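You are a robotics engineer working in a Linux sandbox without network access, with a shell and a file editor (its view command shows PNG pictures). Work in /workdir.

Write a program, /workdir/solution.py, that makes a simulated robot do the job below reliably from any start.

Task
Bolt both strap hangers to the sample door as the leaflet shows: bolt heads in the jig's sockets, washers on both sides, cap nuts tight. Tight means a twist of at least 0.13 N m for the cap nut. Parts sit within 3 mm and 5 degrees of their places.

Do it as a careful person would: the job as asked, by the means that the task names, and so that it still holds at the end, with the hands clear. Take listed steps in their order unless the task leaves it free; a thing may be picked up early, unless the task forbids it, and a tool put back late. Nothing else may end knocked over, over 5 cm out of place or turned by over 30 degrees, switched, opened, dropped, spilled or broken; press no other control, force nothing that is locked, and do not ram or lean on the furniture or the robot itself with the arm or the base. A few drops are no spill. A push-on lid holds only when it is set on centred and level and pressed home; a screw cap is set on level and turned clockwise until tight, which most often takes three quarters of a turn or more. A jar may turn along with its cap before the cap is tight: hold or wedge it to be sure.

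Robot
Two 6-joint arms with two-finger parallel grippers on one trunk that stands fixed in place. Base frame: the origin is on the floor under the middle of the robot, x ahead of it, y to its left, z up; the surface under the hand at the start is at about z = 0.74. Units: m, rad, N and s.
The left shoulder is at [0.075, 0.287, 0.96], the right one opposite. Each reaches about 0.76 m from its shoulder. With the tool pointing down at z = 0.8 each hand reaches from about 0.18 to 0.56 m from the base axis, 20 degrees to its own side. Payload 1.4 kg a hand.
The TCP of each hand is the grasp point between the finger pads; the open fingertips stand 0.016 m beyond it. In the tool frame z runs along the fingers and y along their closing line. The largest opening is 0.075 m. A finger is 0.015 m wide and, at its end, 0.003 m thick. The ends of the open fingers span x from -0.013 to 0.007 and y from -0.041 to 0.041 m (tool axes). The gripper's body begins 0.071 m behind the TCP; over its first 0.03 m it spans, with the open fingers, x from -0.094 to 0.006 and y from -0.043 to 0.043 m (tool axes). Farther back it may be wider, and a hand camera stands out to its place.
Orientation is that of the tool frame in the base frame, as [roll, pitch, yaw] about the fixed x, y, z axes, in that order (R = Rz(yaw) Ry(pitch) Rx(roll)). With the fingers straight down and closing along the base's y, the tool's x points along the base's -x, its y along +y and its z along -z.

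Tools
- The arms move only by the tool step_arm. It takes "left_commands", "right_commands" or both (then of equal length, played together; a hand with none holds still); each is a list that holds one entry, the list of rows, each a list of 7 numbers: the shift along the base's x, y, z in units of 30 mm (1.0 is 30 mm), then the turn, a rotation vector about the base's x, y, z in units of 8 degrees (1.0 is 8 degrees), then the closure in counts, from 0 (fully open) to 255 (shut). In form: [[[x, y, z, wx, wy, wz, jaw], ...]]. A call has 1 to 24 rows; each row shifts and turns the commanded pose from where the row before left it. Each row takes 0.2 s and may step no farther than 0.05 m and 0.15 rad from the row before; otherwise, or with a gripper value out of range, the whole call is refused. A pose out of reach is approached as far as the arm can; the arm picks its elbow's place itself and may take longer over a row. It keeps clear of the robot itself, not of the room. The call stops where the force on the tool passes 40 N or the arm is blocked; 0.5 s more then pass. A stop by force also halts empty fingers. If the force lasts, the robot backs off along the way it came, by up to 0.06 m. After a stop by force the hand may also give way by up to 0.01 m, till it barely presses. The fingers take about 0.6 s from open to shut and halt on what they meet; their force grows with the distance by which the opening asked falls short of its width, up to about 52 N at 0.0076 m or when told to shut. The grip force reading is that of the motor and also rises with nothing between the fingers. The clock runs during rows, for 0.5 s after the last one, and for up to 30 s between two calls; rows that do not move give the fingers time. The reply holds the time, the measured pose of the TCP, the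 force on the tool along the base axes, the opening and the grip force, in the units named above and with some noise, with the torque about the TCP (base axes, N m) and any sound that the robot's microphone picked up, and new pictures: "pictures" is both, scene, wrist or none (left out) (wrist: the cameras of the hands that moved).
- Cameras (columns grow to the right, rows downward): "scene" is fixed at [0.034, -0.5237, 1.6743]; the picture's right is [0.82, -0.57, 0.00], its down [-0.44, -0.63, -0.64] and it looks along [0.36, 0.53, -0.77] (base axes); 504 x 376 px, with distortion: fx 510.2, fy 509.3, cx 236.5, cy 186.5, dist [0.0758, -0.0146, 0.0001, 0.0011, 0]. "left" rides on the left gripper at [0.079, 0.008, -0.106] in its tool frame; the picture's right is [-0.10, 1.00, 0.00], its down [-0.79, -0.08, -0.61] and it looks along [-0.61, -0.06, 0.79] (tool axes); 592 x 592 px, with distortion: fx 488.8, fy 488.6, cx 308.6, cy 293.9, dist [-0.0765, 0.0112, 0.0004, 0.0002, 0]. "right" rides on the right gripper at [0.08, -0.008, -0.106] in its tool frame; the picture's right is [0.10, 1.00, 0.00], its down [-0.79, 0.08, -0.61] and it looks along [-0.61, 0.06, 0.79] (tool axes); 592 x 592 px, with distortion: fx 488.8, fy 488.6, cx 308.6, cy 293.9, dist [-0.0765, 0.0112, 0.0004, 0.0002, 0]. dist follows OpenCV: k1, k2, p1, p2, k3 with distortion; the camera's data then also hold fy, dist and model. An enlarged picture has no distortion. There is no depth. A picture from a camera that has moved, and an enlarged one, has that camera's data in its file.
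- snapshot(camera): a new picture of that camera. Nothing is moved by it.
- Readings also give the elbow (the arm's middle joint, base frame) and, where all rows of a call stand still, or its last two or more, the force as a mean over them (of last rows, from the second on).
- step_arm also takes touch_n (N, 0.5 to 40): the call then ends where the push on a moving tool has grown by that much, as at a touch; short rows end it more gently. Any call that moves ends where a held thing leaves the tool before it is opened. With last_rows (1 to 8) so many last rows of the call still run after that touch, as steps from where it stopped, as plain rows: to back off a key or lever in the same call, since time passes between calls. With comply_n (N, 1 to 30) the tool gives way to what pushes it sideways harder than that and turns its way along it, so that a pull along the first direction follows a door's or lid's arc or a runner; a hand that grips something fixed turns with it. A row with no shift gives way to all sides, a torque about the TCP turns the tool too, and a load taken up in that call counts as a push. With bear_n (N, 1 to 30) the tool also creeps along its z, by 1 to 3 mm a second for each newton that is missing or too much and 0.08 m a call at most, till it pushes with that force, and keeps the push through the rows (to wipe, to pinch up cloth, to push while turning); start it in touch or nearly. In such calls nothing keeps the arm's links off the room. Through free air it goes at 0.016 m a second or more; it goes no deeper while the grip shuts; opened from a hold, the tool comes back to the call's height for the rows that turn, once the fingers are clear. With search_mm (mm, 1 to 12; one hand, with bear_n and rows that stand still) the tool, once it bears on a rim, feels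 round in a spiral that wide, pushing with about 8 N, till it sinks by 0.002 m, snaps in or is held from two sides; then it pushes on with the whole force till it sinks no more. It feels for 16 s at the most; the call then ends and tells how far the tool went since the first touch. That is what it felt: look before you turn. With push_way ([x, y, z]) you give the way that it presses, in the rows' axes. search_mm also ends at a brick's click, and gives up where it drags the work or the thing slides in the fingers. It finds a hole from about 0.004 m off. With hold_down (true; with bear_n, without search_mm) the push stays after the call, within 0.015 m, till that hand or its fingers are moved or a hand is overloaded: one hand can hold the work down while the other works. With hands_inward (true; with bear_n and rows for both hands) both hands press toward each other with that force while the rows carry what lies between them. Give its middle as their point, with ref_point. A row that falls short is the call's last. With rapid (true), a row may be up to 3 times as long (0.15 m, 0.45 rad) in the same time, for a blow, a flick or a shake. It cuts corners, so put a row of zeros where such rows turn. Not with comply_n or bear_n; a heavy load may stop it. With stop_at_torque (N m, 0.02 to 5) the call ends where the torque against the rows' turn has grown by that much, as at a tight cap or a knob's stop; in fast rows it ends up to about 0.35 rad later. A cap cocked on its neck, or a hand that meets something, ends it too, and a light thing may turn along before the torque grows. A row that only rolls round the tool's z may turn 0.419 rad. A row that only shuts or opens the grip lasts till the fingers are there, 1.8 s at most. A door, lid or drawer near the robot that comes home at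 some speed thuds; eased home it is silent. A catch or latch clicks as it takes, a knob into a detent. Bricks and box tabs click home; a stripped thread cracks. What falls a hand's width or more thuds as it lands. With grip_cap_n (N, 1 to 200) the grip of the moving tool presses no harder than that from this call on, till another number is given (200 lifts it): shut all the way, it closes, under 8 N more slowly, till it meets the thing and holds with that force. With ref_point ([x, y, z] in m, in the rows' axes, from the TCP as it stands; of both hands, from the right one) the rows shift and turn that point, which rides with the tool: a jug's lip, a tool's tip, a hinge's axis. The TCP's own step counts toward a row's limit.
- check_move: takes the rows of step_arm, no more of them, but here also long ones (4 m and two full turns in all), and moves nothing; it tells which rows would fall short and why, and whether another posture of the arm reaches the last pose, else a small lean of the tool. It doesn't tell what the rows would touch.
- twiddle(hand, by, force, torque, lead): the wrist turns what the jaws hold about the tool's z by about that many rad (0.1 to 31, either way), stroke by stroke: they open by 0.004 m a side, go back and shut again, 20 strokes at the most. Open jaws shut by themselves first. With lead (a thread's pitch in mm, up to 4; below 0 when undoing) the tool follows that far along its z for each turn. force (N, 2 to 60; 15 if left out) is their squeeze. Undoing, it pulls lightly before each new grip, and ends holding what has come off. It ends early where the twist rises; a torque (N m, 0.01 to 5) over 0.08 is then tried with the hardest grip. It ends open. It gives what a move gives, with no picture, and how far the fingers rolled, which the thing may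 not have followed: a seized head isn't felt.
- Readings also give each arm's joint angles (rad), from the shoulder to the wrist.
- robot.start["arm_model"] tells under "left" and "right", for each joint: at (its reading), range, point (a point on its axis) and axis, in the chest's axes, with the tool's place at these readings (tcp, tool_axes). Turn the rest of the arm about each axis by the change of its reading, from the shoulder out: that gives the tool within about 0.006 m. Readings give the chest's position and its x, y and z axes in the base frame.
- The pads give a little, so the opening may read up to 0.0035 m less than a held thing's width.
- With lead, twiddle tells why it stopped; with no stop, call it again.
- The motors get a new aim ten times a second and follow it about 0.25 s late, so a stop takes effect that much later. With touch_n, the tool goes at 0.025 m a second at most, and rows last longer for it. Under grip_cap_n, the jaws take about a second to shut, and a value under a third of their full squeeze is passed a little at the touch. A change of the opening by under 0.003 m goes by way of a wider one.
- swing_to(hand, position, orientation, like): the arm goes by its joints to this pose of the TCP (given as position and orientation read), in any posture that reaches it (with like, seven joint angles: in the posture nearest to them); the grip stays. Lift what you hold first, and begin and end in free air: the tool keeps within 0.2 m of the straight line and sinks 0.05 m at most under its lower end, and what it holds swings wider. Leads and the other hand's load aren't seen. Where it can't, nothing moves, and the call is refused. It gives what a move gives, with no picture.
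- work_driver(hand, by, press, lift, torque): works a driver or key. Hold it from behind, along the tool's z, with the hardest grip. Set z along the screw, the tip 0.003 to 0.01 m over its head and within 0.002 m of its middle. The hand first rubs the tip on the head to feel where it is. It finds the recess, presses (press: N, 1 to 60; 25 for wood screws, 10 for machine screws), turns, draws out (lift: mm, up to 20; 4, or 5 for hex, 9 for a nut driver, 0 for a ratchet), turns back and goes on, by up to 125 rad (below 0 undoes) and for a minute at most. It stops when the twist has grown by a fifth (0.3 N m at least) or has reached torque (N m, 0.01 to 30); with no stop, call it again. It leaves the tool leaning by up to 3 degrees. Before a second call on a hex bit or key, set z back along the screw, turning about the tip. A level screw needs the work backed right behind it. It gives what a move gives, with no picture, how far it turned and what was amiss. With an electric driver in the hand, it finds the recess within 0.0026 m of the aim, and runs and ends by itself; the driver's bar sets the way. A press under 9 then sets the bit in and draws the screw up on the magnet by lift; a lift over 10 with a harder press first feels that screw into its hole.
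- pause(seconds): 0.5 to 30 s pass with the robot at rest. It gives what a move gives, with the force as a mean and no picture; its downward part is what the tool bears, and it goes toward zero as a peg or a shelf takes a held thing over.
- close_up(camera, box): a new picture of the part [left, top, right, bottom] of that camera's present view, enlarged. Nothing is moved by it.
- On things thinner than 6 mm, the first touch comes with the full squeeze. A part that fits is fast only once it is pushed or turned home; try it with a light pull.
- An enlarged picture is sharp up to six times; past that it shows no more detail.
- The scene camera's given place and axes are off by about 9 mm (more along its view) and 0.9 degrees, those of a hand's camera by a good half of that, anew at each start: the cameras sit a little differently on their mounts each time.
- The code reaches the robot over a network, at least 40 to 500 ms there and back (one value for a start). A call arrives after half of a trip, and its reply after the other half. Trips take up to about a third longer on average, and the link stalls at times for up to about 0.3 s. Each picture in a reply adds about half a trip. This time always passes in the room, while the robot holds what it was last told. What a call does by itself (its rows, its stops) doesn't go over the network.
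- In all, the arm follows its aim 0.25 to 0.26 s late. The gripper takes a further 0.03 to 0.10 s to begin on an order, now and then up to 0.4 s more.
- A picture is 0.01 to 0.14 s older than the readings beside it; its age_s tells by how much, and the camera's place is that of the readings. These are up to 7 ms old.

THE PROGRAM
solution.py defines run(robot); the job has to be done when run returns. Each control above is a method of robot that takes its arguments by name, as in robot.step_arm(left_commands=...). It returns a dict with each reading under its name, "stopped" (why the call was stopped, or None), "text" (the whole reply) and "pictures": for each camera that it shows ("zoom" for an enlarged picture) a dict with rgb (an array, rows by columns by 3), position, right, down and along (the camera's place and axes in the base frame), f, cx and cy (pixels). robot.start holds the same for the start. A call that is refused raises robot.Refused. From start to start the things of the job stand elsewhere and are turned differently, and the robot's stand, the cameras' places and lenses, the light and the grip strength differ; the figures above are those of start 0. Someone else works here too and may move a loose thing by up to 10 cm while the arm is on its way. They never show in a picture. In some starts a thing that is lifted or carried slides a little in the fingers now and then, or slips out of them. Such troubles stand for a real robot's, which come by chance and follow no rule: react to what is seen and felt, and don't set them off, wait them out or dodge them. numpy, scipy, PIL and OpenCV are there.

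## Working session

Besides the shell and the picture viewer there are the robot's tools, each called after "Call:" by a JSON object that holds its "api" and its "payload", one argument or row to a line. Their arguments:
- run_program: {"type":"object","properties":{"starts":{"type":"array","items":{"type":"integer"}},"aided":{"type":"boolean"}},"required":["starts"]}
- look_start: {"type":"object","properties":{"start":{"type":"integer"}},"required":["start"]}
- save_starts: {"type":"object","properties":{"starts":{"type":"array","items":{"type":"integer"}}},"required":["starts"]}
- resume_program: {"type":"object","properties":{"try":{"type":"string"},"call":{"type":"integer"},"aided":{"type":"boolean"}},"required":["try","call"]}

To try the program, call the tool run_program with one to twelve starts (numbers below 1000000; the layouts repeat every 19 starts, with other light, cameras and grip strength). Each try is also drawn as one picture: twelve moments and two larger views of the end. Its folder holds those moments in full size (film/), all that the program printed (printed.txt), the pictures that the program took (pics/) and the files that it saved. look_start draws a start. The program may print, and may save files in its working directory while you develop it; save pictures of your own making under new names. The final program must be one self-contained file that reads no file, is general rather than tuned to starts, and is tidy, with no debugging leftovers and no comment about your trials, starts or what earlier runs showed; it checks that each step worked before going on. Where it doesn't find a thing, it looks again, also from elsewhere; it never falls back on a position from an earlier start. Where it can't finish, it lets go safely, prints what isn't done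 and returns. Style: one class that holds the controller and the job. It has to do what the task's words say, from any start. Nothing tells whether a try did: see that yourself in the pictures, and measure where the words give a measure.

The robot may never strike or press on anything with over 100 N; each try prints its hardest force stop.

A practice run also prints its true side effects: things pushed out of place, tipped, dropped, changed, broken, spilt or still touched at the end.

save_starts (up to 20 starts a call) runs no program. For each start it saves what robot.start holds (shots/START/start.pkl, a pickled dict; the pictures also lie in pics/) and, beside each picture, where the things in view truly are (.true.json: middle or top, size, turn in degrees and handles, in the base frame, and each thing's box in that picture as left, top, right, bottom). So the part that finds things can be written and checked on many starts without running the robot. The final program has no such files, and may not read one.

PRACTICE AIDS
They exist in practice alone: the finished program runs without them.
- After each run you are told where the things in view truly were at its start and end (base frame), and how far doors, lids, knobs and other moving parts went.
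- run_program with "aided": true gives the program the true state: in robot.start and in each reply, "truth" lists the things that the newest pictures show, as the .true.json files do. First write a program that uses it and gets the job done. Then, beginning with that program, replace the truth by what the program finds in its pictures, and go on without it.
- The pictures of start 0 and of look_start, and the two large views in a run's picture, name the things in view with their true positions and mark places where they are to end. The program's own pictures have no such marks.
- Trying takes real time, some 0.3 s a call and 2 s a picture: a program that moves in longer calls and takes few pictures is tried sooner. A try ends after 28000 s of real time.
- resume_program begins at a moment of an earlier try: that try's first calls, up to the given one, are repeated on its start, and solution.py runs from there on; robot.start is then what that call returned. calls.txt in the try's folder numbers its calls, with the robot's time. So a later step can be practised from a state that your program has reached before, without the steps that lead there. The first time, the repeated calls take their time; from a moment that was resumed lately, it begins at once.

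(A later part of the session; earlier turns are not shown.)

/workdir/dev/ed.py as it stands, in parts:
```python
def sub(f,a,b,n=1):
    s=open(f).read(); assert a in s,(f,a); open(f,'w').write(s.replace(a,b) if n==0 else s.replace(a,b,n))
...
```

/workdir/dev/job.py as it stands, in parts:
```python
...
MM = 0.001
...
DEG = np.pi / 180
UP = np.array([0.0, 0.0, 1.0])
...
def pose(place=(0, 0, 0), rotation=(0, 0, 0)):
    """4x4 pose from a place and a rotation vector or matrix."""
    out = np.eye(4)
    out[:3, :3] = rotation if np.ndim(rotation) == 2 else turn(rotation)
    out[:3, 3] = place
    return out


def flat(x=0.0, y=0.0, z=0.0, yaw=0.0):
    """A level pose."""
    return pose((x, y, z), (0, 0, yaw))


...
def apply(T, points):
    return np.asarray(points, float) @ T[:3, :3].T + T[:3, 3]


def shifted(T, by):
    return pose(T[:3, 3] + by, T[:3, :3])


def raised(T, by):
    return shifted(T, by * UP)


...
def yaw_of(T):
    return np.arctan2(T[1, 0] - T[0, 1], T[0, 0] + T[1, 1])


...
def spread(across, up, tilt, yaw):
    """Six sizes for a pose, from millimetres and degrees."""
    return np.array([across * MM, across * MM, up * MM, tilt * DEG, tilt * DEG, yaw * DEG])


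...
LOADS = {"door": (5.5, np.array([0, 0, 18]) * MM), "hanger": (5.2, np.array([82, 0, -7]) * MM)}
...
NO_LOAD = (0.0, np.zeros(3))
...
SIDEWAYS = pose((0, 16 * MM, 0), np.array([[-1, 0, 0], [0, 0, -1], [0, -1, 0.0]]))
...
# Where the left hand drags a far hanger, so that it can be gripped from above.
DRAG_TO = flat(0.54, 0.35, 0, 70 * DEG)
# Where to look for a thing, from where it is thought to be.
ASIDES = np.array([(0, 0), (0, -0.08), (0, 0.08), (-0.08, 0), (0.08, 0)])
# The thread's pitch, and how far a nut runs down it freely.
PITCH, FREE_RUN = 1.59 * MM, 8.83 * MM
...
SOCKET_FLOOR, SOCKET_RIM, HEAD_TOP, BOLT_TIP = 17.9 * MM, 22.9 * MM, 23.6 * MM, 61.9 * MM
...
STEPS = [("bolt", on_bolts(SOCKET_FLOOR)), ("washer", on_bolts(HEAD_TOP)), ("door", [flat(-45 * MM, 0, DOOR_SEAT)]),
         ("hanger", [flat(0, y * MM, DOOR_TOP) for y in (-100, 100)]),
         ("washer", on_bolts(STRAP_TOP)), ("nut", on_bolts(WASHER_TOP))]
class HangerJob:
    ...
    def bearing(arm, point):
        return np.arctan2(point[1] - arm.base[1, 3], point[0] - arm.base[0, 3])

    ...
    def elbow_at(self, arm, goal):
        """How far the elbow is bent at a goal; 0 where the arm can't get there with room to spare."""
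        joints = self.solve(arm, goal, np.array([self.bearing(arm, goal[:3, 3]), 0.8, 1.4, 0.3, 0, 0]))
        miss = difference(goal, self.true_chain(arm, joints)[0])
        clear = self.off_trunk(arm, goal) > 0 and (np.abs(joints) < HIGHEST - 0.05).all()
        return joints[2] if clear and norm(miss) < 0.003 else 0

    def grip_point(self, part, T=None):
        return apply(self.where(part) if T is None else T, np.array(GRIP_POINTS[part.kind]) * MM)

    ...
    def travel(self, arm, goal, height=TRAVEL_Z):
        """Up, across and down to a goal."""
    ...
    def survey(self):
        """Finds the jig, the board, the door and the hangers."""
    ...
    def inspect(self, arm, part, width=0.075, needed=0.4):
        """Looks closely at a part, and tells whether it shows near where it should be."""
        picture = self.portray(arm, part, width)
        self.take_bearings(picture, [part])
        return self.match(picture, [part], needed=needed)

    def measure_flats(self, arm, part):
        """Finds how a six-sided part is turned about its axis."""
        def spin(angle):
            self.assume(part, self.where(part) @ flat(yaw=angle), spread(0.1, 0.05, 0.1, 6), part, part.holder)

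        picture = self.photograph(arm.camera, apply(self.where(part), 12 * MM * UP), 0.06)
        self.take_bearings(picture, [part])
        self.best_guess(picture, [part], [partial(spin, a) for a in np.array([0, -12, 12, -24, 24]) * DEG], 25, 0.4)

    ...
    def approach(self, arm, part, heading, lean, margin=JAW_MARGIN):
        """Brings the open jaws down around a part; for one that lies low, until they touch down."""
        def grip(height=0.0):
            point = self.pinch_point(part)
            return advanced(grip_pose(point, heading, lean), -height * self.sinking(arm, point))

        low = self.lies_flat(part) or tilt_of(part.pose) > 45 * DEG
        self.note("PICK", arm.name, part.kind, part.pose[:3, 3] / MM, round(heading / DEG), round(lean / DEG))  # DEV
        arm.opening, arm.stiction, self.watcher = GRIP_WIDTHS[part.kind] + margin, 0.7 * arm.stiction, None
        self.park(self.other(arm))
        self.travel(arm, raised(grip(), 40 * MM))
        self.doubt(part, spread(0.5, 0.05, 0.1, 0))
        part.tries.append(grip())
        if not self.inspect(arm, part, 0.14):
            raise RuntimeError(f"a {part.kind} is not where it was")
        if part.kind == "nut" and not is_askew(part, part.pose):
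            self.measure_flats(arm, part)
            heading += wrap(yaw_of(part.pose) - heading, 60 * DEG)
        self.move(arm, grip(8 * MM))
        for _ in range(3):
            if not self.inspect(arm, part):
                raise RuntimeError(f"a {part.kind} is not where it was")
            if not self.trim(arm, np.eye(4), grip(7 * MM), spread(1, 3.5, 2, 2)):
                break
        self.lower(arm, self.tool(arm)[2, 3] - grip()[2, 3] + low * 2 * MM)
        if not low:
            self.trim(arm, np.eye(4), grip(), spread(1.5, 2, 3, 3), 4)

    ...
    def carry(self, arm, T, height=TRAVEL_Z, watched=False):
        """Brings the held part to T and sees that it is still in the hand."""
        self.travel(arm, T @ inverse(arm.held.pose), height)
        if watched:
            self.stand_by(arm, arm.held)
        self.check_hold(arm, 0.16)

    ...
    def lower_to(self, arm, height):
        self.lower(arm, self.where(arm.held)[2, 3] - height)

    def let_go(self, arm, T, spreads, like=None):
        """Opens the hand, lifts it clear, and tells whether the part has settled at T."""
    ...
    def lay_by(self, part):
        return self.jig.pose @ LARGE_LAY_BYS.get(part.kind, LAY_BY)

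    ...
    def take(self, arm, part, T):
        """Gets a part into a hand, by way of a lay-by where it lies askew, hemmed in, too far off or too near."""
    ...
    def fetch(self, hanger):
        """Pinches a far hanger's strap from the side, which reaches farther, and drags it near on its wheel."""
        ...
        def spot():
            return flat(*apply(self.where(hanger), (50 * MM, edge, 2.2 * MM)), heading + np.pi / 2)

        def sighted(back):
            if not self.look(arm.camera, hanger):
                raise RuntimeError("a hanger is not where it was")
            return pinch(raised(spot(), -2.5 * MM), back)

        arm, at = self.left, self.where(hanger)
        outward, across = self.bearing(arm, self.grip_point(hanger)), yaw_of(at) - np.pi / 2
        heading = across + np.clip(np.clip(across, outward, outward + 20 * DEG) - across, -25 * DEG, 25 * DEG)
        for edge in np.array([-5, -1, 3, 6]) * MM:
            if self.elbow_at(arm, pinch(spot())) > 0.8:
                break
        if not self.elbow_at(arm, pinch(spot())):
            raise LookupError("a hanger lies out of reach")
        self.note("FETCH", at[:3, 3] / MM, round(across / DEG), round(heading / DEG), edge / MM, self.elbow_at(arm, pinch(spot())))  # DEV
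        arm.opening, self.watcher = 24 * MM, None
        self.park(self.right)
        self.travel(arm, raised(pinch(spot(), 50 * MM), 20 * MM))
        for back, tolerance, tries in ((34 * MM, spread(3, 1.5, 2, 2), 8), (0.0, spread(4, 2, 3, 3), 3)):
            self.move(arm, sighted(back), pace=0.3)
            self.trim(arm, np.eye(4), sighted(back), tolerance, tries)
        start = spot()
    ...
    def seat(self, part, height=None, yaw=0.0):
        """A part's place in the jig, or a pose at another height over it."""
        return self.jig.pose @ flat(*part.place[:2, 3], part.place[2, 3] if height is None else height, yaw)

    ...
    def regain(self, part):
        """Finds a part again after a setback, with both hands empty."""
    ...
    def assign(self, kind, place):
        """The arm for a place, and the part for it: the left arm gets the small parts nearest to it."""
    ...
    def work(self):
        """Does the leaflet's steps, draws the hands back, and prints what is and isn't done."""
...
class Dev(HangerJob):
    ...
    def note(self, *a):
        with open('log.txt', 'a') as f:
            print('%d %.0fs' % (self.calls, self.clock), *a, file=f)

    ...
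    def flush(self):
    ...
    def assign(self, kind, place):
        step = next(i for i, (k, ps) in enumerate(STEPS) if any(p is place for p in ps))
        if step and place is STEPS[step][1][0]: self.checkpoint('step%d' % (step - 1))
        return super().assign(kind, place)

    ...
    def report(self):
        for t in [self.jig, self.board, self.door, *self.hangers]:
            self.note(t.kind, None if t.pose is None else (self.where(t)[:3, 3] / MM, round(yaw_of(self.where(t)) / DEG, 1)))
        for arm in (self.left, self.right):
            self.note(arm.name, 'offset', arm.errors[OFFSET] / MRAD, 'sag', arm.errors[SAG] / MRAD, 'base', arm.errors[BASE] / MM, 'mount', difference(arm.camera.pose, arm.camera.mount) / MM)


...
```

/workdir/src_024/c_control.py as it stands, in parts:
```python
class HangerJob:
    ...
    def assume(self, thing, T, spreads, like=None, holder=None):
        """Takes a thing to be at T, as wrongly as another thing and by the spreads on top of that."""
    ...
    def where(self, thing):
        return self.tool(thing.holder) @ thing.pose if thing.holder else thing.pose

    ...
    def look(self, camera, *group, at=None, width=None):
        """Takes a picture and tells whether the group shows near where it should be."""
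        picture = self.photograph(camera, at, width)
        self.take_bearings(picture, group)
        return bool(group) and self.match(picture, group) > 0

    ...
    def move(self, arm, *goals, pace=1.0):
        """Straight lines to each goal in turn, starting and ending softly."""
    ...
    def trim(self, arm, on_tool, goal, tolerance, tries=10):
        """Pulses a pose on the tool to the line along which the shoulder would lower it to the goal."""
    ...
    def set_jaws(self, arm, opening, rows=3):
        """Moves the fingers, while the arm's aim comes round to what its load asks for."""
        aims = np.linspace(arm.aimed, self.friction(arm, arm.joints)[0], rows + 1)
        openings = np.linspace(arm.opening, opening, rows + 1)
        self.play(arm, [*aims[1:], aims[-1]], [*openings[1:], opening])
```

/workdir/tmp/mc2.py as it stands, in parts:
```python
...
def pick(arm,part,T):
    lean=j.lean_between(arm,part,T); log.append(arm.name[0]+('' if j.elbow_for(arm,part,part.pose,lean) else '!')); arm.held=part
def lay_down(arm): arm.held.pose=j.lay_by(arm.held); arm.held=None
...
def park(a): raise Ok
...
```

View /workdir/runs/024_start86/film.png

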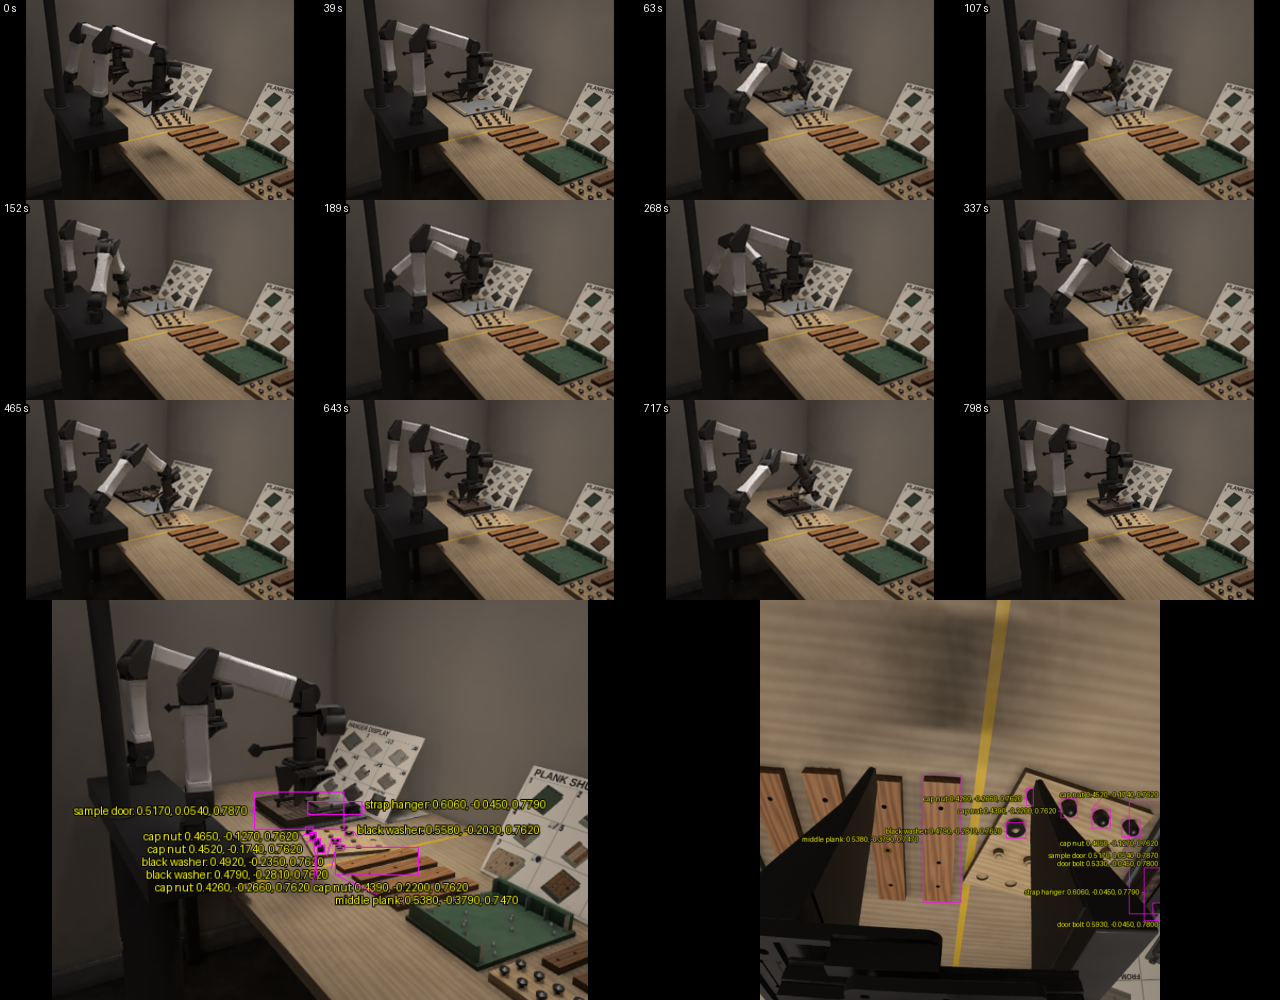

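```bash
cd /workdir && cp src/scenario.py tmp/sc_drops.py && cat > tmp/e7.py <<'E'
import sys; sys.path.insert(0,'dev')
from ed import *
sub(d,'''    def measure_flats(self, arm, part):''','''    def check_lying(self, arm, part, width=0.075):
        """Sees that a part still lies where it was; much of a hanger shows even when it has slid along itself."""
        if not self.inspect(arm, part, width, 0.58 if part.kind == "hanger" and part.searches < 2 else 0.4):
            raise RuntimeError(f"a {part.kind} is not where it was")

    def measure_flats(self, arm, part):''')
sub(d,'''        if not self.inspect(arm, part, 0.14):
            raise RuntimeError(f"a {part.kind} is not where it was")
''','''        self.check_lying(arm, part, 0.14)
''')
sub(d,'''            if not self.inspect(arm, part):
                raise RuntimeError(f"a {part.kind} is not where it was")
''','''            self.check_lying(arm, part)
''')
sub(d,'''            if not self.look(arm.camera, hanger):
                raise RuntimeError("a hanger is not where it was")
''','''            self.check_lying(arm, hanger)
''')
sub(d,'''        for edge in np.array([-5, -1, 3, 6]) * MM:
            if self.elbow_at(arm, pinch(spot())) > 0.8:
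                break
        if not self.elbow_at(arm, pinch(spot())):
''','''        for edge, bend in PINCHES:
            if self.elbow_at(arm, pinch(spot())) > bend:
                break
        else:
''')
sub(d,"(50 * MM, edge, 2.2 * MM)","np.array([50, edge, 2.2]) * MM")
sub(b,'''DRAG_TO = flat(0.54, 0.35, 0, 70 * DEG)
''','''DRAG_TO = flat(0.54, 0.35, 0, 70 * DEG)
# How many millimetres short of the strap's middle the fingertips end for that, if the elbow stays bent so far.
PINCHES = [(-5, 0.8), (-1, 0.8), (3, 0.8), (6, 0.55), (9, 0.5), (11, 0)]
''')
E
python tmp/e7.py && cat > src/scenario.py <<'E'
def scenario(job, start):
    if start < 1000:
        return job.work()
    # practice of the pinch at the edge of reach: the hand first takes the far hanger outward
    self = job
    job.survey(); job.flush(); job.report()
    arm, door = job.assign('door', STEPS[2][1][0])
    job.take(arm, door, job.seat(door, BOLT_TIP))
    job.carry(arm, job.seat(door, BOLT_TIP), 0.89)
    job.trim(arm, door.pose, job.seat(door, .04), spread(2, 3, 2, 2), 3)
    job.lower_to(arm, job.seat(door)[2, 3] - .005)
    job.let_go(arm, job.seat(door), spread(5, 2, 1, 2), job.jig)
    _, near = job.assign('hanger', STEPS[3][1][0])
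    for k in range(3):
        try:
            if k: job.regain(near)
            job.fetch(near); job.pick(arm, near, job.lay_by(near)); job.lay_down(arm)
            break
        except RuntimeError as e:
            job.note('SETBACK', e)
    _, hanger = job.assign('hanger', STEPS[3][1][1])
    edge = (7, 9, 11)[start % 3] * MM
    def pinch(at, back=0.0):
        return at @ flat(y=back) @ pose(rotation=(20 * DEG, 0, 0)) @ SIDEWAYS
    def spot():
        return flat(*apply(self.where(hanger), (50 * MM, edge, 2.2 * MM)), heading + np.pi / 2)
    def sighted(back):
        self.check_lying(arm, hanger)
        return pinch(raised(spot(), -2.5 * MM), back)
    try:
        at = self.where(hanger)
        outward, across = self.bearing(arm, self.grip_point(hanger)), yaw_of(at) - np.pi / 2
        heading = across + np.clip(np.clip(across, outward, outward + 20 * DEG) - across, -25 * DEG, 25 * DEG)
        arm.opening, self.watcher = 24 * MM, None
        self.travel(arm, raised(pinch(spot(), 50 * MM), 20 * MM))
        for back, tolerance, tries in ((34 * MM, spread(3, 1.5, 2, 2), 8), (0.0, spread(2, 2, 3, 3), 3)):
            self.move(arm, sighted(back), pace=0.3)
            self.trim(arm, np.eye(4), sighted(back), tolerance, tries)
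        s = spot(); way = np.array([np.cos(outward), np.sin(outward), 0])
        far = max(r for r in np.arange(0, .1, .001) if self.elbow_at(arm, pinch(shifted(s, r * way))))
        e = shifted(s, far * way)
        self.set_jaws(arm, 0, rows=8)
        job.note('PUSH', edge / MM, far / MM, 'gap', arm.gap / MM)
        arm.load = LOADS["hanger"][0] / 2, np.zeros(3)
        self.move(arm, *[pinch(at @ pose(8 * MM * UP, (0, 3 * DEG, 0))) for at in (s, e)], pace=0.35)
        arm.load = NO_LOAD
        self.set_jaws(arm, 14 * MM); arm.opening = 22 * MM
        self.assume(hanger, shifted(hanger.pose, far * way), spread(8, 0.3, 0.5, 6))
        self.move(arm, pinch(e, 45 * MM), raised(pinch(e, 50 * MM), 40 * MM), pace=0.4)
    except RuntimeError as e:
        job.note('PUSH FAILED', e)
    for k in range(4):
        try:
            job.regain(hanger)
            if hanger.pose[0, 3] > .62: job.fetch(hanger)
            print('fetched', k); break
        except RuntimeError as e:
            job.note('SETBACK', e); print(e)
    job.park(arm)
E
./build.sh; grep -n "def play" -A42 src/c_control.py
```

```text
2095 lines
348:    def play(self, arm, aims, openings=None, steps=None, **options):
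349-        """Sends the joints' aims, one a row, and takes in the readings."""
350-        openings, before = [arm.opening] * len(aims) if openings is None else openings, arm.joints
351-        for first in range(0, len(aims), 24):
352-            rows, aim = [], arm.aim
353-            for joints, opening in zip(aims[first:first + 24], openings[first:]):
354-                step = np.round(difference(chain(arm.base, joints)[0], aim) / ROW_GRAIN) * ROW_GRAIN
355-                rows.append(np.r_[step / ROW_UNITS, np.clip(255 * (1 - opening / WIDE_OPEN), 0, 255)].tolist())
356-                aim = advanced(aim, step)
357-            reply = self.robot.step_arm(**{arm.name + "_commands": [rows]}, rapid=True, **options)
358-            arm.aim, arm.aimed, arm.opening = aim, joints, opening
359-            arm.joints = self.joints_in(reply, arm)
360-            stop = reply["stopped"] or (np.abs(arm.aimed - arm.joints).max() > 0.2 and "it fell short")
361-            if stop:
362-                arm.aim, arm.aimed = chain(arm.base, arm.joints)[0], arm.joints
363-                break
364-        self.reply = reply  # DEV
365-        self.age(arm, [arm.joints - before] if steps is None or stop else steps)
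366-        if abs(reply[arm.name + "_finger_gap"] - arm.gap) > 0.25 * MM:
367-            arm.gap = reply[arm.name + "_finger_gap"]
368-            self.set_fingers(arm)
369-        if stop and not reply["stopped"]:
370-            self.swing(arm, arm.aim)
371-        if stop and "stop_at_torque" not in options:
372-            raise RuntimeError(f"the {arm.name} arm was stopped: {stop}")
373-        return reply
374-
375-    def swing(self, arm, goal):
376-        """Goes to a pose as read; from then on the arm's aim is known exactly."""
377-        angles = Rotation.from_matrix(goal[:3, :3]).as_euler("xyz")
378-        reply = self.robot.swing_to(hand=arm.name, position=goal[:3, 3].tolist(), orientation=angles.tolist())
379-        joints = self.joints_in(reply, arm)
380-        self.age(arm, [joints - arm.joints])
381-        arm.joints, arm.aimed, arm.aim = joints, joints, goal
382-        return reply
383-
384-    def solve(self, arm, goal, joints):
385-        for _ in range(25):
386-            moved = np.clip(joints + joint_step(*self.true_chain(arm, joints), goal), LOWEST, HIGHEST)
387-            if np.abs(moved - joints).max() < 0.1 * MRAD:
388-                break
389-            joints = moved
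390-        return moved
```

Call:
{"api": "run_program", "payload": {
  "starts": [1018,1019,1020,1021,1022,1023,1024,1025,1026]
}}

```text
start 1018: the program ran to its end; ended at 244 s after 127 calls; force stops 0; side effects: none; picture: runs/025_start1018/film.png
truly, at the start (base frame, m): sample door middle [0.494, 0.374, 0.77], turned -96.0 degrees; strap hanger middle [0.695, 0.414, 0.756], turned -16.0 degrees; strap hanger middle [0.777, 0.39, 0.756], turned -16.0 degrees; door bolt middle [0.565, -0.158, 0.77], turned -89.0 degrees; black washer middle [0.505, -0.154, 0.762], turned -93.0 degrees; black washer middle [0.45, -0.151, 0.762], turned -93.0 degrees; door bolt middle [0.563, -0.206, 0.77], turned -102.0 degrees; black washer middle [0.503, -0.202, 0.762], turned -93.0 degrees; black washer middle [0.448, -0.199, 0.762], turned -93.0 degrees; door bolt middle [0.56, -0.253, 0.77], turned -79.0 degrees; black washer middle [0.5, -0.25, 0.762], turned -93.0 degrees; black washer middle [0.445, -0.247, 0.762], turned -93.0 degrees; door bolt middle [0.557, -0.301, 0.77], turned -95.0 degrees; black washer middle [0.497, -0.298, 0.762], turned -93.0 degrees; black washer middle [0.442, -0.295, 0.762], turned -93.0 degrees; cap nut middle [0.396, -0.148, 0.762], turned -93.0 degrees
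truly, at the end (base frame, m): sample door middle [0.514, 0.057, 0.785], turned -90.0 degrees; strap hanger middle [0.308, 0.031, 0.756], turned -35.0 degrees; strap hanger middle [0.54, 0.346, 0.756], turned -39.0 degrees; door bolt middle [0.565, -0.158, 0.77], turned -89.0 degrees; black washer middle [0.505, -0.154, 0.762], turned -93.0 degrees; black washer middle [0.45, -0.151, 0.762], turned -93.0 degrees; door bolt middle [0.563, -0.206, 0.77], turned -102.0 degrees; black washer middle [0.503, -0.202, 0.762], turned -93.0 degrees; black washer middle [0.448, -0.199, 0.762], turned -93.0 degrees; door bolt middle [0.56, -0.253, 0.77], turned -79.0 degrees; black washer middle [0.5, -0.25, 0.762], turned -93.0 degrees; black washer middle [0.445, -0.247, 0.762], turned -93.0 degrees; door bolt middle [0.557, -0.301, 0.77], turned -95.0 degrees; black washer middle [0.497, -0.298, 0.762], turned -93.0 degrees; black washer middle [0.442, -0.295, 0.762], turned -93.0 degrees; cap nut middle [0.396, -0.148, 0.762], turned -93.0 degrees
fetched 0
calls 127 clock 244.1 real 213 cpu 32

start 1019: the program ran to its end; ended at 254 s after 128 calls; force stops 0; side effects: none; picture: runs/025_start1019/film.png
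truly, at the start (base frame, m): sample door middle [0.451, 0.345, 0.77], turned -97.0 degrees; strap hanger middle [0.728, 0.39, 0.756], turned 23.0 degrees; strap hanger middle [0.806, 0.423, 0.756], turned 23.0 degrees; door bolt middle [0.57, -0.147, 0.77], turned -86.0 degrees; black washer middle [0.51, -0.146, 0.762], turned -90.0 degrees; black washer middle [0.455, -0.146, 0.762], turned -90.0 degrees; door bolt middle [0.57, -0.195, 0.77], turned -99.0 degrees; black washer middle [0.51, -0.194, 0.762], turned -90.0 degrees; black washer middle [0.455, -0.194, 0.762], turned -90.0 degrees; door bolt middle [0.57, -0.243, 0.77], turned -76.0 degrees; black washer middle [0.51, -0.242, 0.762], turned -90.0 degrees; black washer middle [0.455, -0.242, 0.762], turned -90.0 degrees; door bolt middle [0.569, -0.291, 0.77], turned -92.0 degrees; black washer middle [0.509, -0.29, 0.762], turned -90.0 degrees; black washer middle [0.454, -0.29, 0.762], turned -90.0 degrees; cap nut middle [0.4, -0.146, 0.762], turned -90.0 degrees
truly, at the end (base frame, m): sample door middle [0.514, 0.057, 0.785], turned -90.0 degrees; strap hanger middle [0.309, 0.028, 0.75], turned -35.0 degrees; strap hanger middle [0.546, 0.346, 0.756], turned -14.0 degrees; door bolt middle [0.57, -0.147, 0.77], turned -86.0 degrees; black washer middle [0.51, -0.146, 0.762], turned -90.0 degrees; black washer middle [0.455, -0.146, 0.762], turned -90.0 degrees; door bolt middle [0.57, -0.195, 0.77], turned -99.0 degrees; black washer middle [0.51, -0.194, 0.762], turned -90.0 degrees; black washer middle [0.455, -0.194, 0.762], turned -90.0 degrees; door bolt middle [0.57, -0.243, 0.77], turned -76.0 degrees; black washer middle [0.51, -0.242, 0.762], turned -90.0 degrees; black washer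 middle [0.455, -0.242, 0.762], turned -90.0 degrees; door bolt middle [0.569, -0.291, 0.77], turned -92.0 degrees; black washer middle [0.509, -0.29, 0.762], turned -90.0 degrees; black washer middle [0.454, -0.29, 0.762], turned -90.0 degrees; cap nut middle [0.4, -0.146, 0.762], turned -90.0 degrees
fetched 0
calls 128 clock 253.4 real 218 cpu 35

start 1020: the program ran to its end; ended at 273 s after 136 calls; force stops 0; side effects: none; picture: runs/025_start1020/film.png
truly, at the start (base frame, m): sample door middle [0.456, 0.358, 0.77], turned -93.0 degrees; strap hanger middle [0.706, 0.406, 0.756], turned -11.0 degrees; strap hanger middle [0.789, 0.39, 0.756], turned -11.0 degrees; door bolt middle [0.509, -0.156, 0.77], turned -101.0 degrees; black washer middle [0.451, -0.141, 0.762], turned -105.0 degrees; black washer middle [0.398, -0.127, 0.762], turned -105.0 degrees; door bolt middle [0.496, -0.203, 0.77], turned -114.0 degrees; black washer middle [0.438, -0.187, 0.762], turned -105.0 degrees; black washer middle [0.385, -0.173, 0.762], turned -105.0 degrees; door bolt middle [0.484, -0.249, 0.77], turned -91.0 degrees; black washer middle [0.426, -0.233, 0.762], turned -105.0 degrees; black washer middle [0.373, -0.219, 0.762], turned -105.0 degrees; door bolt middle [0.472, -0.295, 0.77], turned -107.0 degrees; black washer middle [0.414, -0.28, 0.762], turned -105.0 degrees; black washer middle [0.361, -0.266, 0.762], turned -105.0 degrees; cap nut middle [0.345, -0.112, 0.762], turned -105.0 degrees
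truly, at the end (base frame, m): sample door middle [0.517, 0.054, 0.785], turned -89.0 degrees; strap hanger middle [0.309, 0.029, 0.756], turned -34.0 degrees; strap hanger middle [0.53, 0.345, 0.756], turned -9.0 degrees; door bolt middle [0.509, -0.156, 0.77], turned -101.0 degrees; black washer middle [0.451, -0.141, 0.762], turned -105.0 degrees; black washer middle [0.398, -0.127, 0.762], turned -105.0 degrees; door bolt middle [0.496, -0.203, 0.77], turned -114.0 degrees; black washer middle [0.438, -0.187, 0.762], turned -105.0 degrees; black washer middle [0.385, -0.173, 0.762], turned -105.0 degrees; door bolt middle [0.484, -0.249, 0.77], turned -91.0 degrees; black washer middle [0.373, -0.219, 0.762], turned -105.0 degrees; door bolt middle [0.472, -0.295, 0.77], turned -107.0 degrees; black washer middle [0.414, -0.28, 0.762], turned -105.0 degrees; black washer middle [0.361, -0.266, 0.762], turned -105.0 degrees; cap nut middle [0.345, -0.112, 0.762], turned -105.0 degrees; cap nut middle [0.332, -0.159, 0.762], turned -88.0 degrees
a hanger is not where it was
fetched 1
calls 136 clock 273.3 real 228 cpu 41

start 1021: the program ran to its end; ended at 298 s after 125 calls; force stops 0; side effects: none; picture: runs/025_start1021/film.png
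truly, at the start (base frame, m): sample door middle [0.476, 0.332, 0.77], turned -88.0 degrees; strap hanger middle [0.72, 0.388, 0.756], turned 22.0 degrees; strap hanger middle [0.799, 0.42, 0.756], turned 22.0 degrees; door bolt middle [0.548, -0.158, 0.77], turned -106.0 degrees; black washer middle [0.492, -0.137, 0.762], turned -110.0 degrees; black washer middle [0.44, -0.119, 0.762], turned -110.0 degrees; door bolt middle [0.532, -0.203, 0.77], turned -119.0 degrees; black washer middle [0.476, -0.183, 0.762], turned -110.0 degrees; black washer middle [0.424, -0.164, 0.762], turned -110.0 degrees; door bolt middle [0.516, -0.248, 0.77], turned -96.0 degrees; black washer middle [0.459, -0.228, 0.762], turned -110.0 degrees; black washer middle [0.407, -0.209, 0.762], turned -110.0 degrees; door bolt middle [0.499, -0.293, 0.77], turned -112.0 degrees; black washer middle [0.443, -0.273, 0.762], turned -110.0 degrees; black washer middle [0.391, -0.254, 0.762], turned -110.0 degrees; cap nut middle [0.389, -0.1, 0.762], turned -110.0 degrees
truly, at the end (base frame, m): sample door middle [0.515, 0.054, 0.785], turned -90.0 degrees; strap hanger middle [0.31, 0.027, 0.756], turned -34.0 degrees; strap hanger middle [0.553, 0.337, 0.756], turned -11.0 degrees; door bolt middle [0.548, -0.158, 0.77], turned -106.0 degrees; black washer middle [0.492, -0.137, 0.762], turned -110.0 degrees; black washer middle [0.44, -0.119, 0.762], turned -110.0 degrees; door bolt middle [0.532, -0.203, 0.77], turned -119.0 degrees; black washer middle [0.476, -0.183, 0.762], turned -110.0 degrees; black washer middle [0.424, -0.164, 0.762], turned -110.0 degrees; door bolt middle [0.516, -0.248, 0.77], turned -96.0 degrees; black washer middle [0.459, -0.228, 0.762], turned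 -110.0 degrees; black washer middle [0.407, -0.209, 0.762], turned -110.0 degrees; door bolt middle [0.499, -0.293, 0.77], turned -112.0 degrees; black washer middle [0.443, -0.273, 0.762], turned -110.0 degrees; black washer middle [0.391, -0.254, 0.762], turned -110.0 degrees; cap nut middle [0.389, -0.1, 0.762], turned -110.0 degrees
fetched 0
calls 125 clock 298.1 real 233 cpu 32

start 1022: the program ran to its end; ended at 261 s after 126 calls; force stops 0; side effects: none; picture: runs/025_start1022/film.png
truly, at the start (base frame, m): sample door middle [0.505, 0.39, 0.77], turned -90.0 degrees; strap hanger middle [0.683, 0.39, 0.756], turned 13.0 degrees; strap hanger middle [0.765, 0.409, 0.756], turned 13.0 degrees; door bolt middle [0.568, -0.148, 0.77], turned -95.0 degrees; black washer middle [0.509, -0.139, 0.762], turned -99.0 degrees; black washer middle [0.455, -0.131, 0.762], turned -99.0 degrees; door bolt middle [0.561, -0.196, 0.77], turned -108.0 degrees; black washer middle [0.502, -0.187, 0.762], turned -99.0 degrees; black washer middle [0.447, -0.178, 0.762], turned -99.0 degrees; door bolt middle [0.554, -0.243, 0.77], turned -85.0 degrees; black washer middle [0.494, -0.234, 0.762], turned -99.0 degrees; black washer middle [0.44, -0.226, 0.762], turned -99.0 degrees; door bolt middle [0.547, -0.291, 0.77], turned -101.0 degrees; black washer middle [0.487, -0.281, 0.762], turned -99.0 degrees; black washer middle [0.433, -0.273, 0.762], turned -99.0 degrees; cap nut middle [0.4, -0.122, 0.762], turned -99.0 degrees
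truly, at the end (base frame, m): sample door middle [0.517, 0.055, 0.785], turned -90.0 degrees; strap hanger middle [0.312, 0.027, 0.756], turned -34.0 degrees; strap hanger middle [0.545, 0.342, 0.756], turned -14.0 degrees; black washer middle [0.455, -0.131, 0.762], turned -99.0 degrees; black washer middle [0.447, -0.178, 0.762], turned -99.0 degrees; door bolt middle [0.554, -0.243, 0.77], turned -85.0 degrees; black washer middle [0.494, -0.234, 0.762], turned -99.0 degrees; door bolt middle [0.547, -0.291, 0.77], turned -101.0 degrees; black washer middle [0.487, -0.281, 0.762], turned -99.0 degrees; black washer middle [0.433, -0.273, 0.762], turned -99.0 degrees; cap nut middle [0.4, -0.122, 0.762], turned -99.0 degrees; cap nut middle [0.393, -0.17, 0.762], turned -82.0 degrees; cap nut middle [0.386, -0.217, 0.762], turned -65.0 degrees; cap nut middle [0.378, -0.265, 0.762], turned -48.0 degrees; bolt board middle [0.473, -0.206, 0.752], turned -99.0 degrees; middle plank middle [0.538, -0.379, 0.747], turned -90.0 degrees
fetched 0
calls 126 clock 260.8 real 221 cpu 31

start 1023: the program ran to its end; ended at 312 s after 137 calls; force stops 0; side effects: none; picture: runs/025_start1023/film.png
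truly, at the start (base frame, m): sample door middle [0.459, 0.363, 0.77], turned -104.0 degrees; strap hanger middle [0.666, 0.387, 0.756], turned 0.0 degrees; strap hanger middle [0.751, 0.387, 0.756], turned 0.0 degrees; door bolt middle [0.516, -0.118, 0.77], turned -84.0 degrees; black washer middle [0.456, -0.12, 0.762], turned -88.0 degrees; black washer middle [0.401, -0.122, 0.762], turned -88.0 degrees; door bolt middle [0.517, -0.166, 0.77], turned -97.0 degrees; black washer middle [0.457, -0.168, 0.762], turned -88.0 degrees; black washer middle [0.402, -0.17, 0.762], turned -88.0 degrees; door bolt middle [0.519, -0.214, 0.77], turned -74.0 degrees; black washer middle [0.459, -0.216, 0.762], turned -88.0 degrees; black washer middle [0.404, -0.218, 0.762], turned -88.0 degrees; door bolt middle [0.521, -0.262, 0.77], turned -90.0 degrees; black washer middle [0.461, -0.264, 0.762], turned -88.0 degrees; black washer middle [0.406, -0.266, 0.762], turned -88.0 degrees; cap nut middle [0.346, -0.124, 0.762], turned -88.0 degrees
truly, at the end (base frame, m): sample door middle [0.516, 0.055, 0.785], turned -90.0 degrees; strap hanger middle [0.312, 0.03, 0.756], turned -34.0 degrees; strap hanger middle [0.55, 0.338, 0.756], turned -21.0 degrees; door bolt middle [0.516, -0.118, 0.77], turned -84.0 degrees; black washer middle [0.456, -0.12, 0.762], turned -88.0 degrees; black washer middle [0.401, -0.122, 0.762], turned -88.0 degrees; door bolt middle [0.517, -0.166, 0.77], turned -97.0 degrees; black washer middle [0.457, -0.168, 0.762], turned -88.0 degrees; black washer middle [0.402, -0.17, 0.762], turned -88.0 degrees; door bolt middle [0.519, -0.214, 0.77], turned -74.0 degrees; black washer middle [0.459, -0.216, 0.762], turned -88.0 degrees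; black washer middle [0.404, -0.218, 0.762], turned -88.0 degrees; door bolt middle [0.521, -0.262, 0.77], turned -90.0 degrees; black washer middle [0.461, -0.264, 0.762], turned -88.0 degrees; black washer middle [0.406, -0.266, 0.762], turned -88.0 degrees; cap nut middle [0.346, -0.124, 0.762], turned -88.0 degrees
a hanger is not where it was
fetched 1
calls 137 clock 311.3 real 245 cpu 40

start 1024: the program ran to its end; ended at 341 s after 147 calls; force stops 0; side effects: none; picture: runs/025_start1024/film.png
truly, at the start (base frame, m): sample door middle [0.399, 0.353, 0.77], turned -110.0 degrees; strap hanger middle [0.698, 0.393, 0.756], turned 15.0 degrees; strap hanger middle [0.78, 0.415, 0.756], turned 15.0 degrees; door bolt middle [0.617, -0.161, 0.77], turned -103.0 degrees; black washer middle [0.559, -0.144, 0.762], turned -107.0 degrees; black washer middle [0.507, -0.128, 0.762], turned -107.0 degrees; door bolt middle [0.603, -0.207, 0.77], turned -116.0 degrees; black washer middle [0.546, -0.19, 0.762], turned -107.0 degrees; black washer middle [0.493, -0.174, 0.762], turned -107.0 degrees; door bolt middle [0.59, -0.253, 0.77], turned -93.0 degrees; black washer middle [0.532, -0.236, 0.762], turned -107.0 degrees; black washer middle [0.479, -0.22, 0.762], turned -107.0 degrees; door bolt middle [0.576, -0.299, 0.77], turned -109.0 degrees; black washer middle [0.518, -0.282, 0.762], turned -107.0 degrees; black washer middle [0.466, -0.266, 0.762], turned -107.0 degrees; cap nut middle [0.454, -0.113, 0.762], turned -107.0 degrees
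truly, at the end (base frame, m): sample door middle [0.514, 0.055, 0.785], turned -90.0 degrees; strap hanger middle [0.311, 0.027, 0.756], turned -35.0 degrees; strap hanger middle [0.568, 0.343, 0.756], turned -15.0 degrees; door bolt middle [0.617, -0.161, 0.77], turned -103.0 degrees; black washer middle [0.559, -0.144, 0.762], turned -107.0 degrees; black washer middle [0.507, -0.128, 0.762], turned -107.0 degrees; door bolt middle [0.603, -0.207, 0.77], turned -116.0 degrees; black washer middle [0.546, -0.19, 0.762], turned -107.0 degrees; black washer middle [0.493, -0.174, 0.762], turned -107.0 degrees; door bolt middle [0.59, -0.253, 0.77], turned -93.0 degrees; black washer middle [0.532, -0.236, 0.762], turned -107.0 degrees; black washer middle [0.479, -0.22, 0.762], turned -107.0 degrees; door bolt middle [0.576, -0.299, 0.77], turned -109.0 degrees; black washer middle [0.518, -0.282, 0.762], turned -107.0 degrees; black washer middle [0.466, -0.266, 0.762], turned -107.0 degrees; cap nut middle [0.454, -0.113, 0.762], turned -107.0 degrees
a hanger is not where it was
fetched 1
calls 147 clock 341.0 real 258 cpu 38

start 1025: the program ran to its end; ended at 234 s after 115 calls; force stops 0; side effects: none; picture: runs/025_start1025/film.png
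truly, at the start (base frame, m): sample door middle [0.448, 0.357, 0.77], turned -97.0 degrees; strap hanger middle [0.673, 0.383, 0.756], turned 2.0 degrees; strap hanger middle [0.758, 0.387, 0.756], turned 2.0 degrees; door bolt middle [0.554, -0.168, 0.77], turned -98.0 degrees; black washer middle [0.496, -0.155, 0.762], turned -102.0 degrees; black washer middle [0.442, -0.144, 0.762], turned -102.0 degrees; door bolt middle [0.544, -0.215, 0.77], turned -111.0 degrees; black washer middle [0.486, -0.202, 0.762], turned -102.0 degrees; black washer middle [0.432, -0.191, 0.762], turned -102.0 degrees; door bolt middle [0.534, -0.262, 0.77], turned -88.0 degrees; black washer middle [0.475, -0.249, 0.762], turned -102.0 degrees; black washer middle [0.422, -0.237, 0.762], turned -102.0 degrees; door bolt middle [0.524, -0.309, 0.77], turned -104.0 degrees; black washer middle [0.465, -0.296, 0.762], turned -102.0 degrees; black washer middle [0.411, -0.284, 0.762], turned -102.0 degrees; cap nut middle [0.388, -0.132, 0.762], turned -102.0 degrees
truly, at the end (base frame, m): sample door middle [0.516, 0.054, 0.785], turned -90.0 degrees; strap hanger middle [0.312, 0.03, 0.756], turned -35.0 degrees; strap hanger middle [0.835, 0.396, 0.75], turned 12.0 degrees; black washer middle [0.496, -0.155, 0.762], turned -102.0 degrees; black washer middle [0.442, -0.144, 0.762], turned -102.0 degrees; black washer middle [0.432, -0.191, 0.762], turned -102.0 degrees; door bolt middle [0.534, -0.262, 0.77], turned -88.0 degrees; black washer middle [0.475, -0.249, 0.762], turned -102.0 degrees; door bolt middle [0.524, -0.309, 0.77], turned -104.0 degrees; black washer middle [0.465, -0.296, 0.762], turned -102.0 degrees; black washer middle [0.411, -0.284, 0.762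], turned -102.0 degrees; cap nut middle [0.388, -0.132, 0.762], turned -102.0 degrees; cap nut middle [0.378, -0.179, 0.762], turned -85.0 degrees; cap nut middle [0.368, -0.226, 0.762], turned -68.0 degrees; cap nut middle [0.358, -0.273, 0.762], turned -51.0 degrees; bolt board middle [0.456, -0.22, 0.752], turned -102.0 degrees
a hanger is not in the hand
n fetch
    raise LookupError("a hanger lies out of reach")
LookupError: a hanger lies out of reach

calls 115 clock 233.9 real 205 cpu 35

start 1026: the program ran to its end; ended at 259 s after 126 calls; force stops 0; side effects: none; picture: runs/025_start1026/film.png
truly, at the start (base frame, m): sample door middle [0.398, 0.349, 0.77], turned -89.0 degrees; strap hanger middle [0.697, 0.378, 0.756], turned 1.0 degrees; strap hanger middle [0.782, 0.379, 0.756], turned 1.0 degrees; door bolt middle [0.578, -0.137, 0.77], turned -77.0 degrees; black washer middle [0.519, -0.146, 0.762], turned -81.0 degrees; black washer middle [0.465, -0.155, 0.762], turned -81.0 degrees; door bolt middle [0.586, -0.184, 0.77], turned -90.0 degrees; black washer middle [0.527, -0.194, 0.762], turned -81.0 degrees; black washer middle [0.472, -0.203, 0.762], turned -81.0 degrees; door bolt middle [0.594, -0.232, 0.77], turned -67.0 degrees; black washer middle [0.534, -0.241, 0.762], turned -81.0 degrees; black washer middle [0.48, -0.25, 0.762], turned -81.0 degrees; door bolt middle [0.601, -0.279, 0.77], turned -83.0 degrees; black washer middle [0.542, -0.289, 0.762], turned -81.0 degrees; black washer middle [0.487, -0.297, 0.762], turned -81.0 degrees; cap nut middle [0.411, -0.164, 0.762], turned -81.0 degrees
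truly, at the end (base frame, m): sample door middle [0.517, 0.054, 0.785], turned -90.0 degrees; strap hanger middle [0.311, 0.029, 0.756], turned -34.0 degrees; strap hanger middle [0.542, 0.34, 0.756], turned -25.0 degrees; door bolt middle [0.578, -0.137, 0.77], turned -77.0 degrees; black washer middle [0.519, -0.146, 0.762], turned -81.0 degrees; black washer middle [0.465, -0.155, 0.762], turned -81.0 degrees; door bolt middle [0.586, -0.184, 0.77], turned -90.0 degrees; black washer middle [0.527, -0.194, 0.762], turned -81.0 degrees; black washer middle [0.472, -0.203, 0.762], turned -81.0 degrees; door bolt middle [0.594, -0.232, 0.77], turned -67.0 degrees; black washer middle [0.534, -0.241, 0.762], turned -81.0 degrees; black washer middle [0.48, -0.25, 0.762], turned -81.0 degrees; door bolt middle [0.601, -0.279, 0.77], turned -83.0 degrees; black washer middle [0.542, -0.289, 0.762], turned -81.0 degrees; black washer middle [0.487, -0.297, 0.762], turned -81.0 degrees; cap nut middle [0.411, -0.164, 0.762], turned -81.0 degrees
fetched 0
calls 126 clock 259.1 real 213 cpu 32
```

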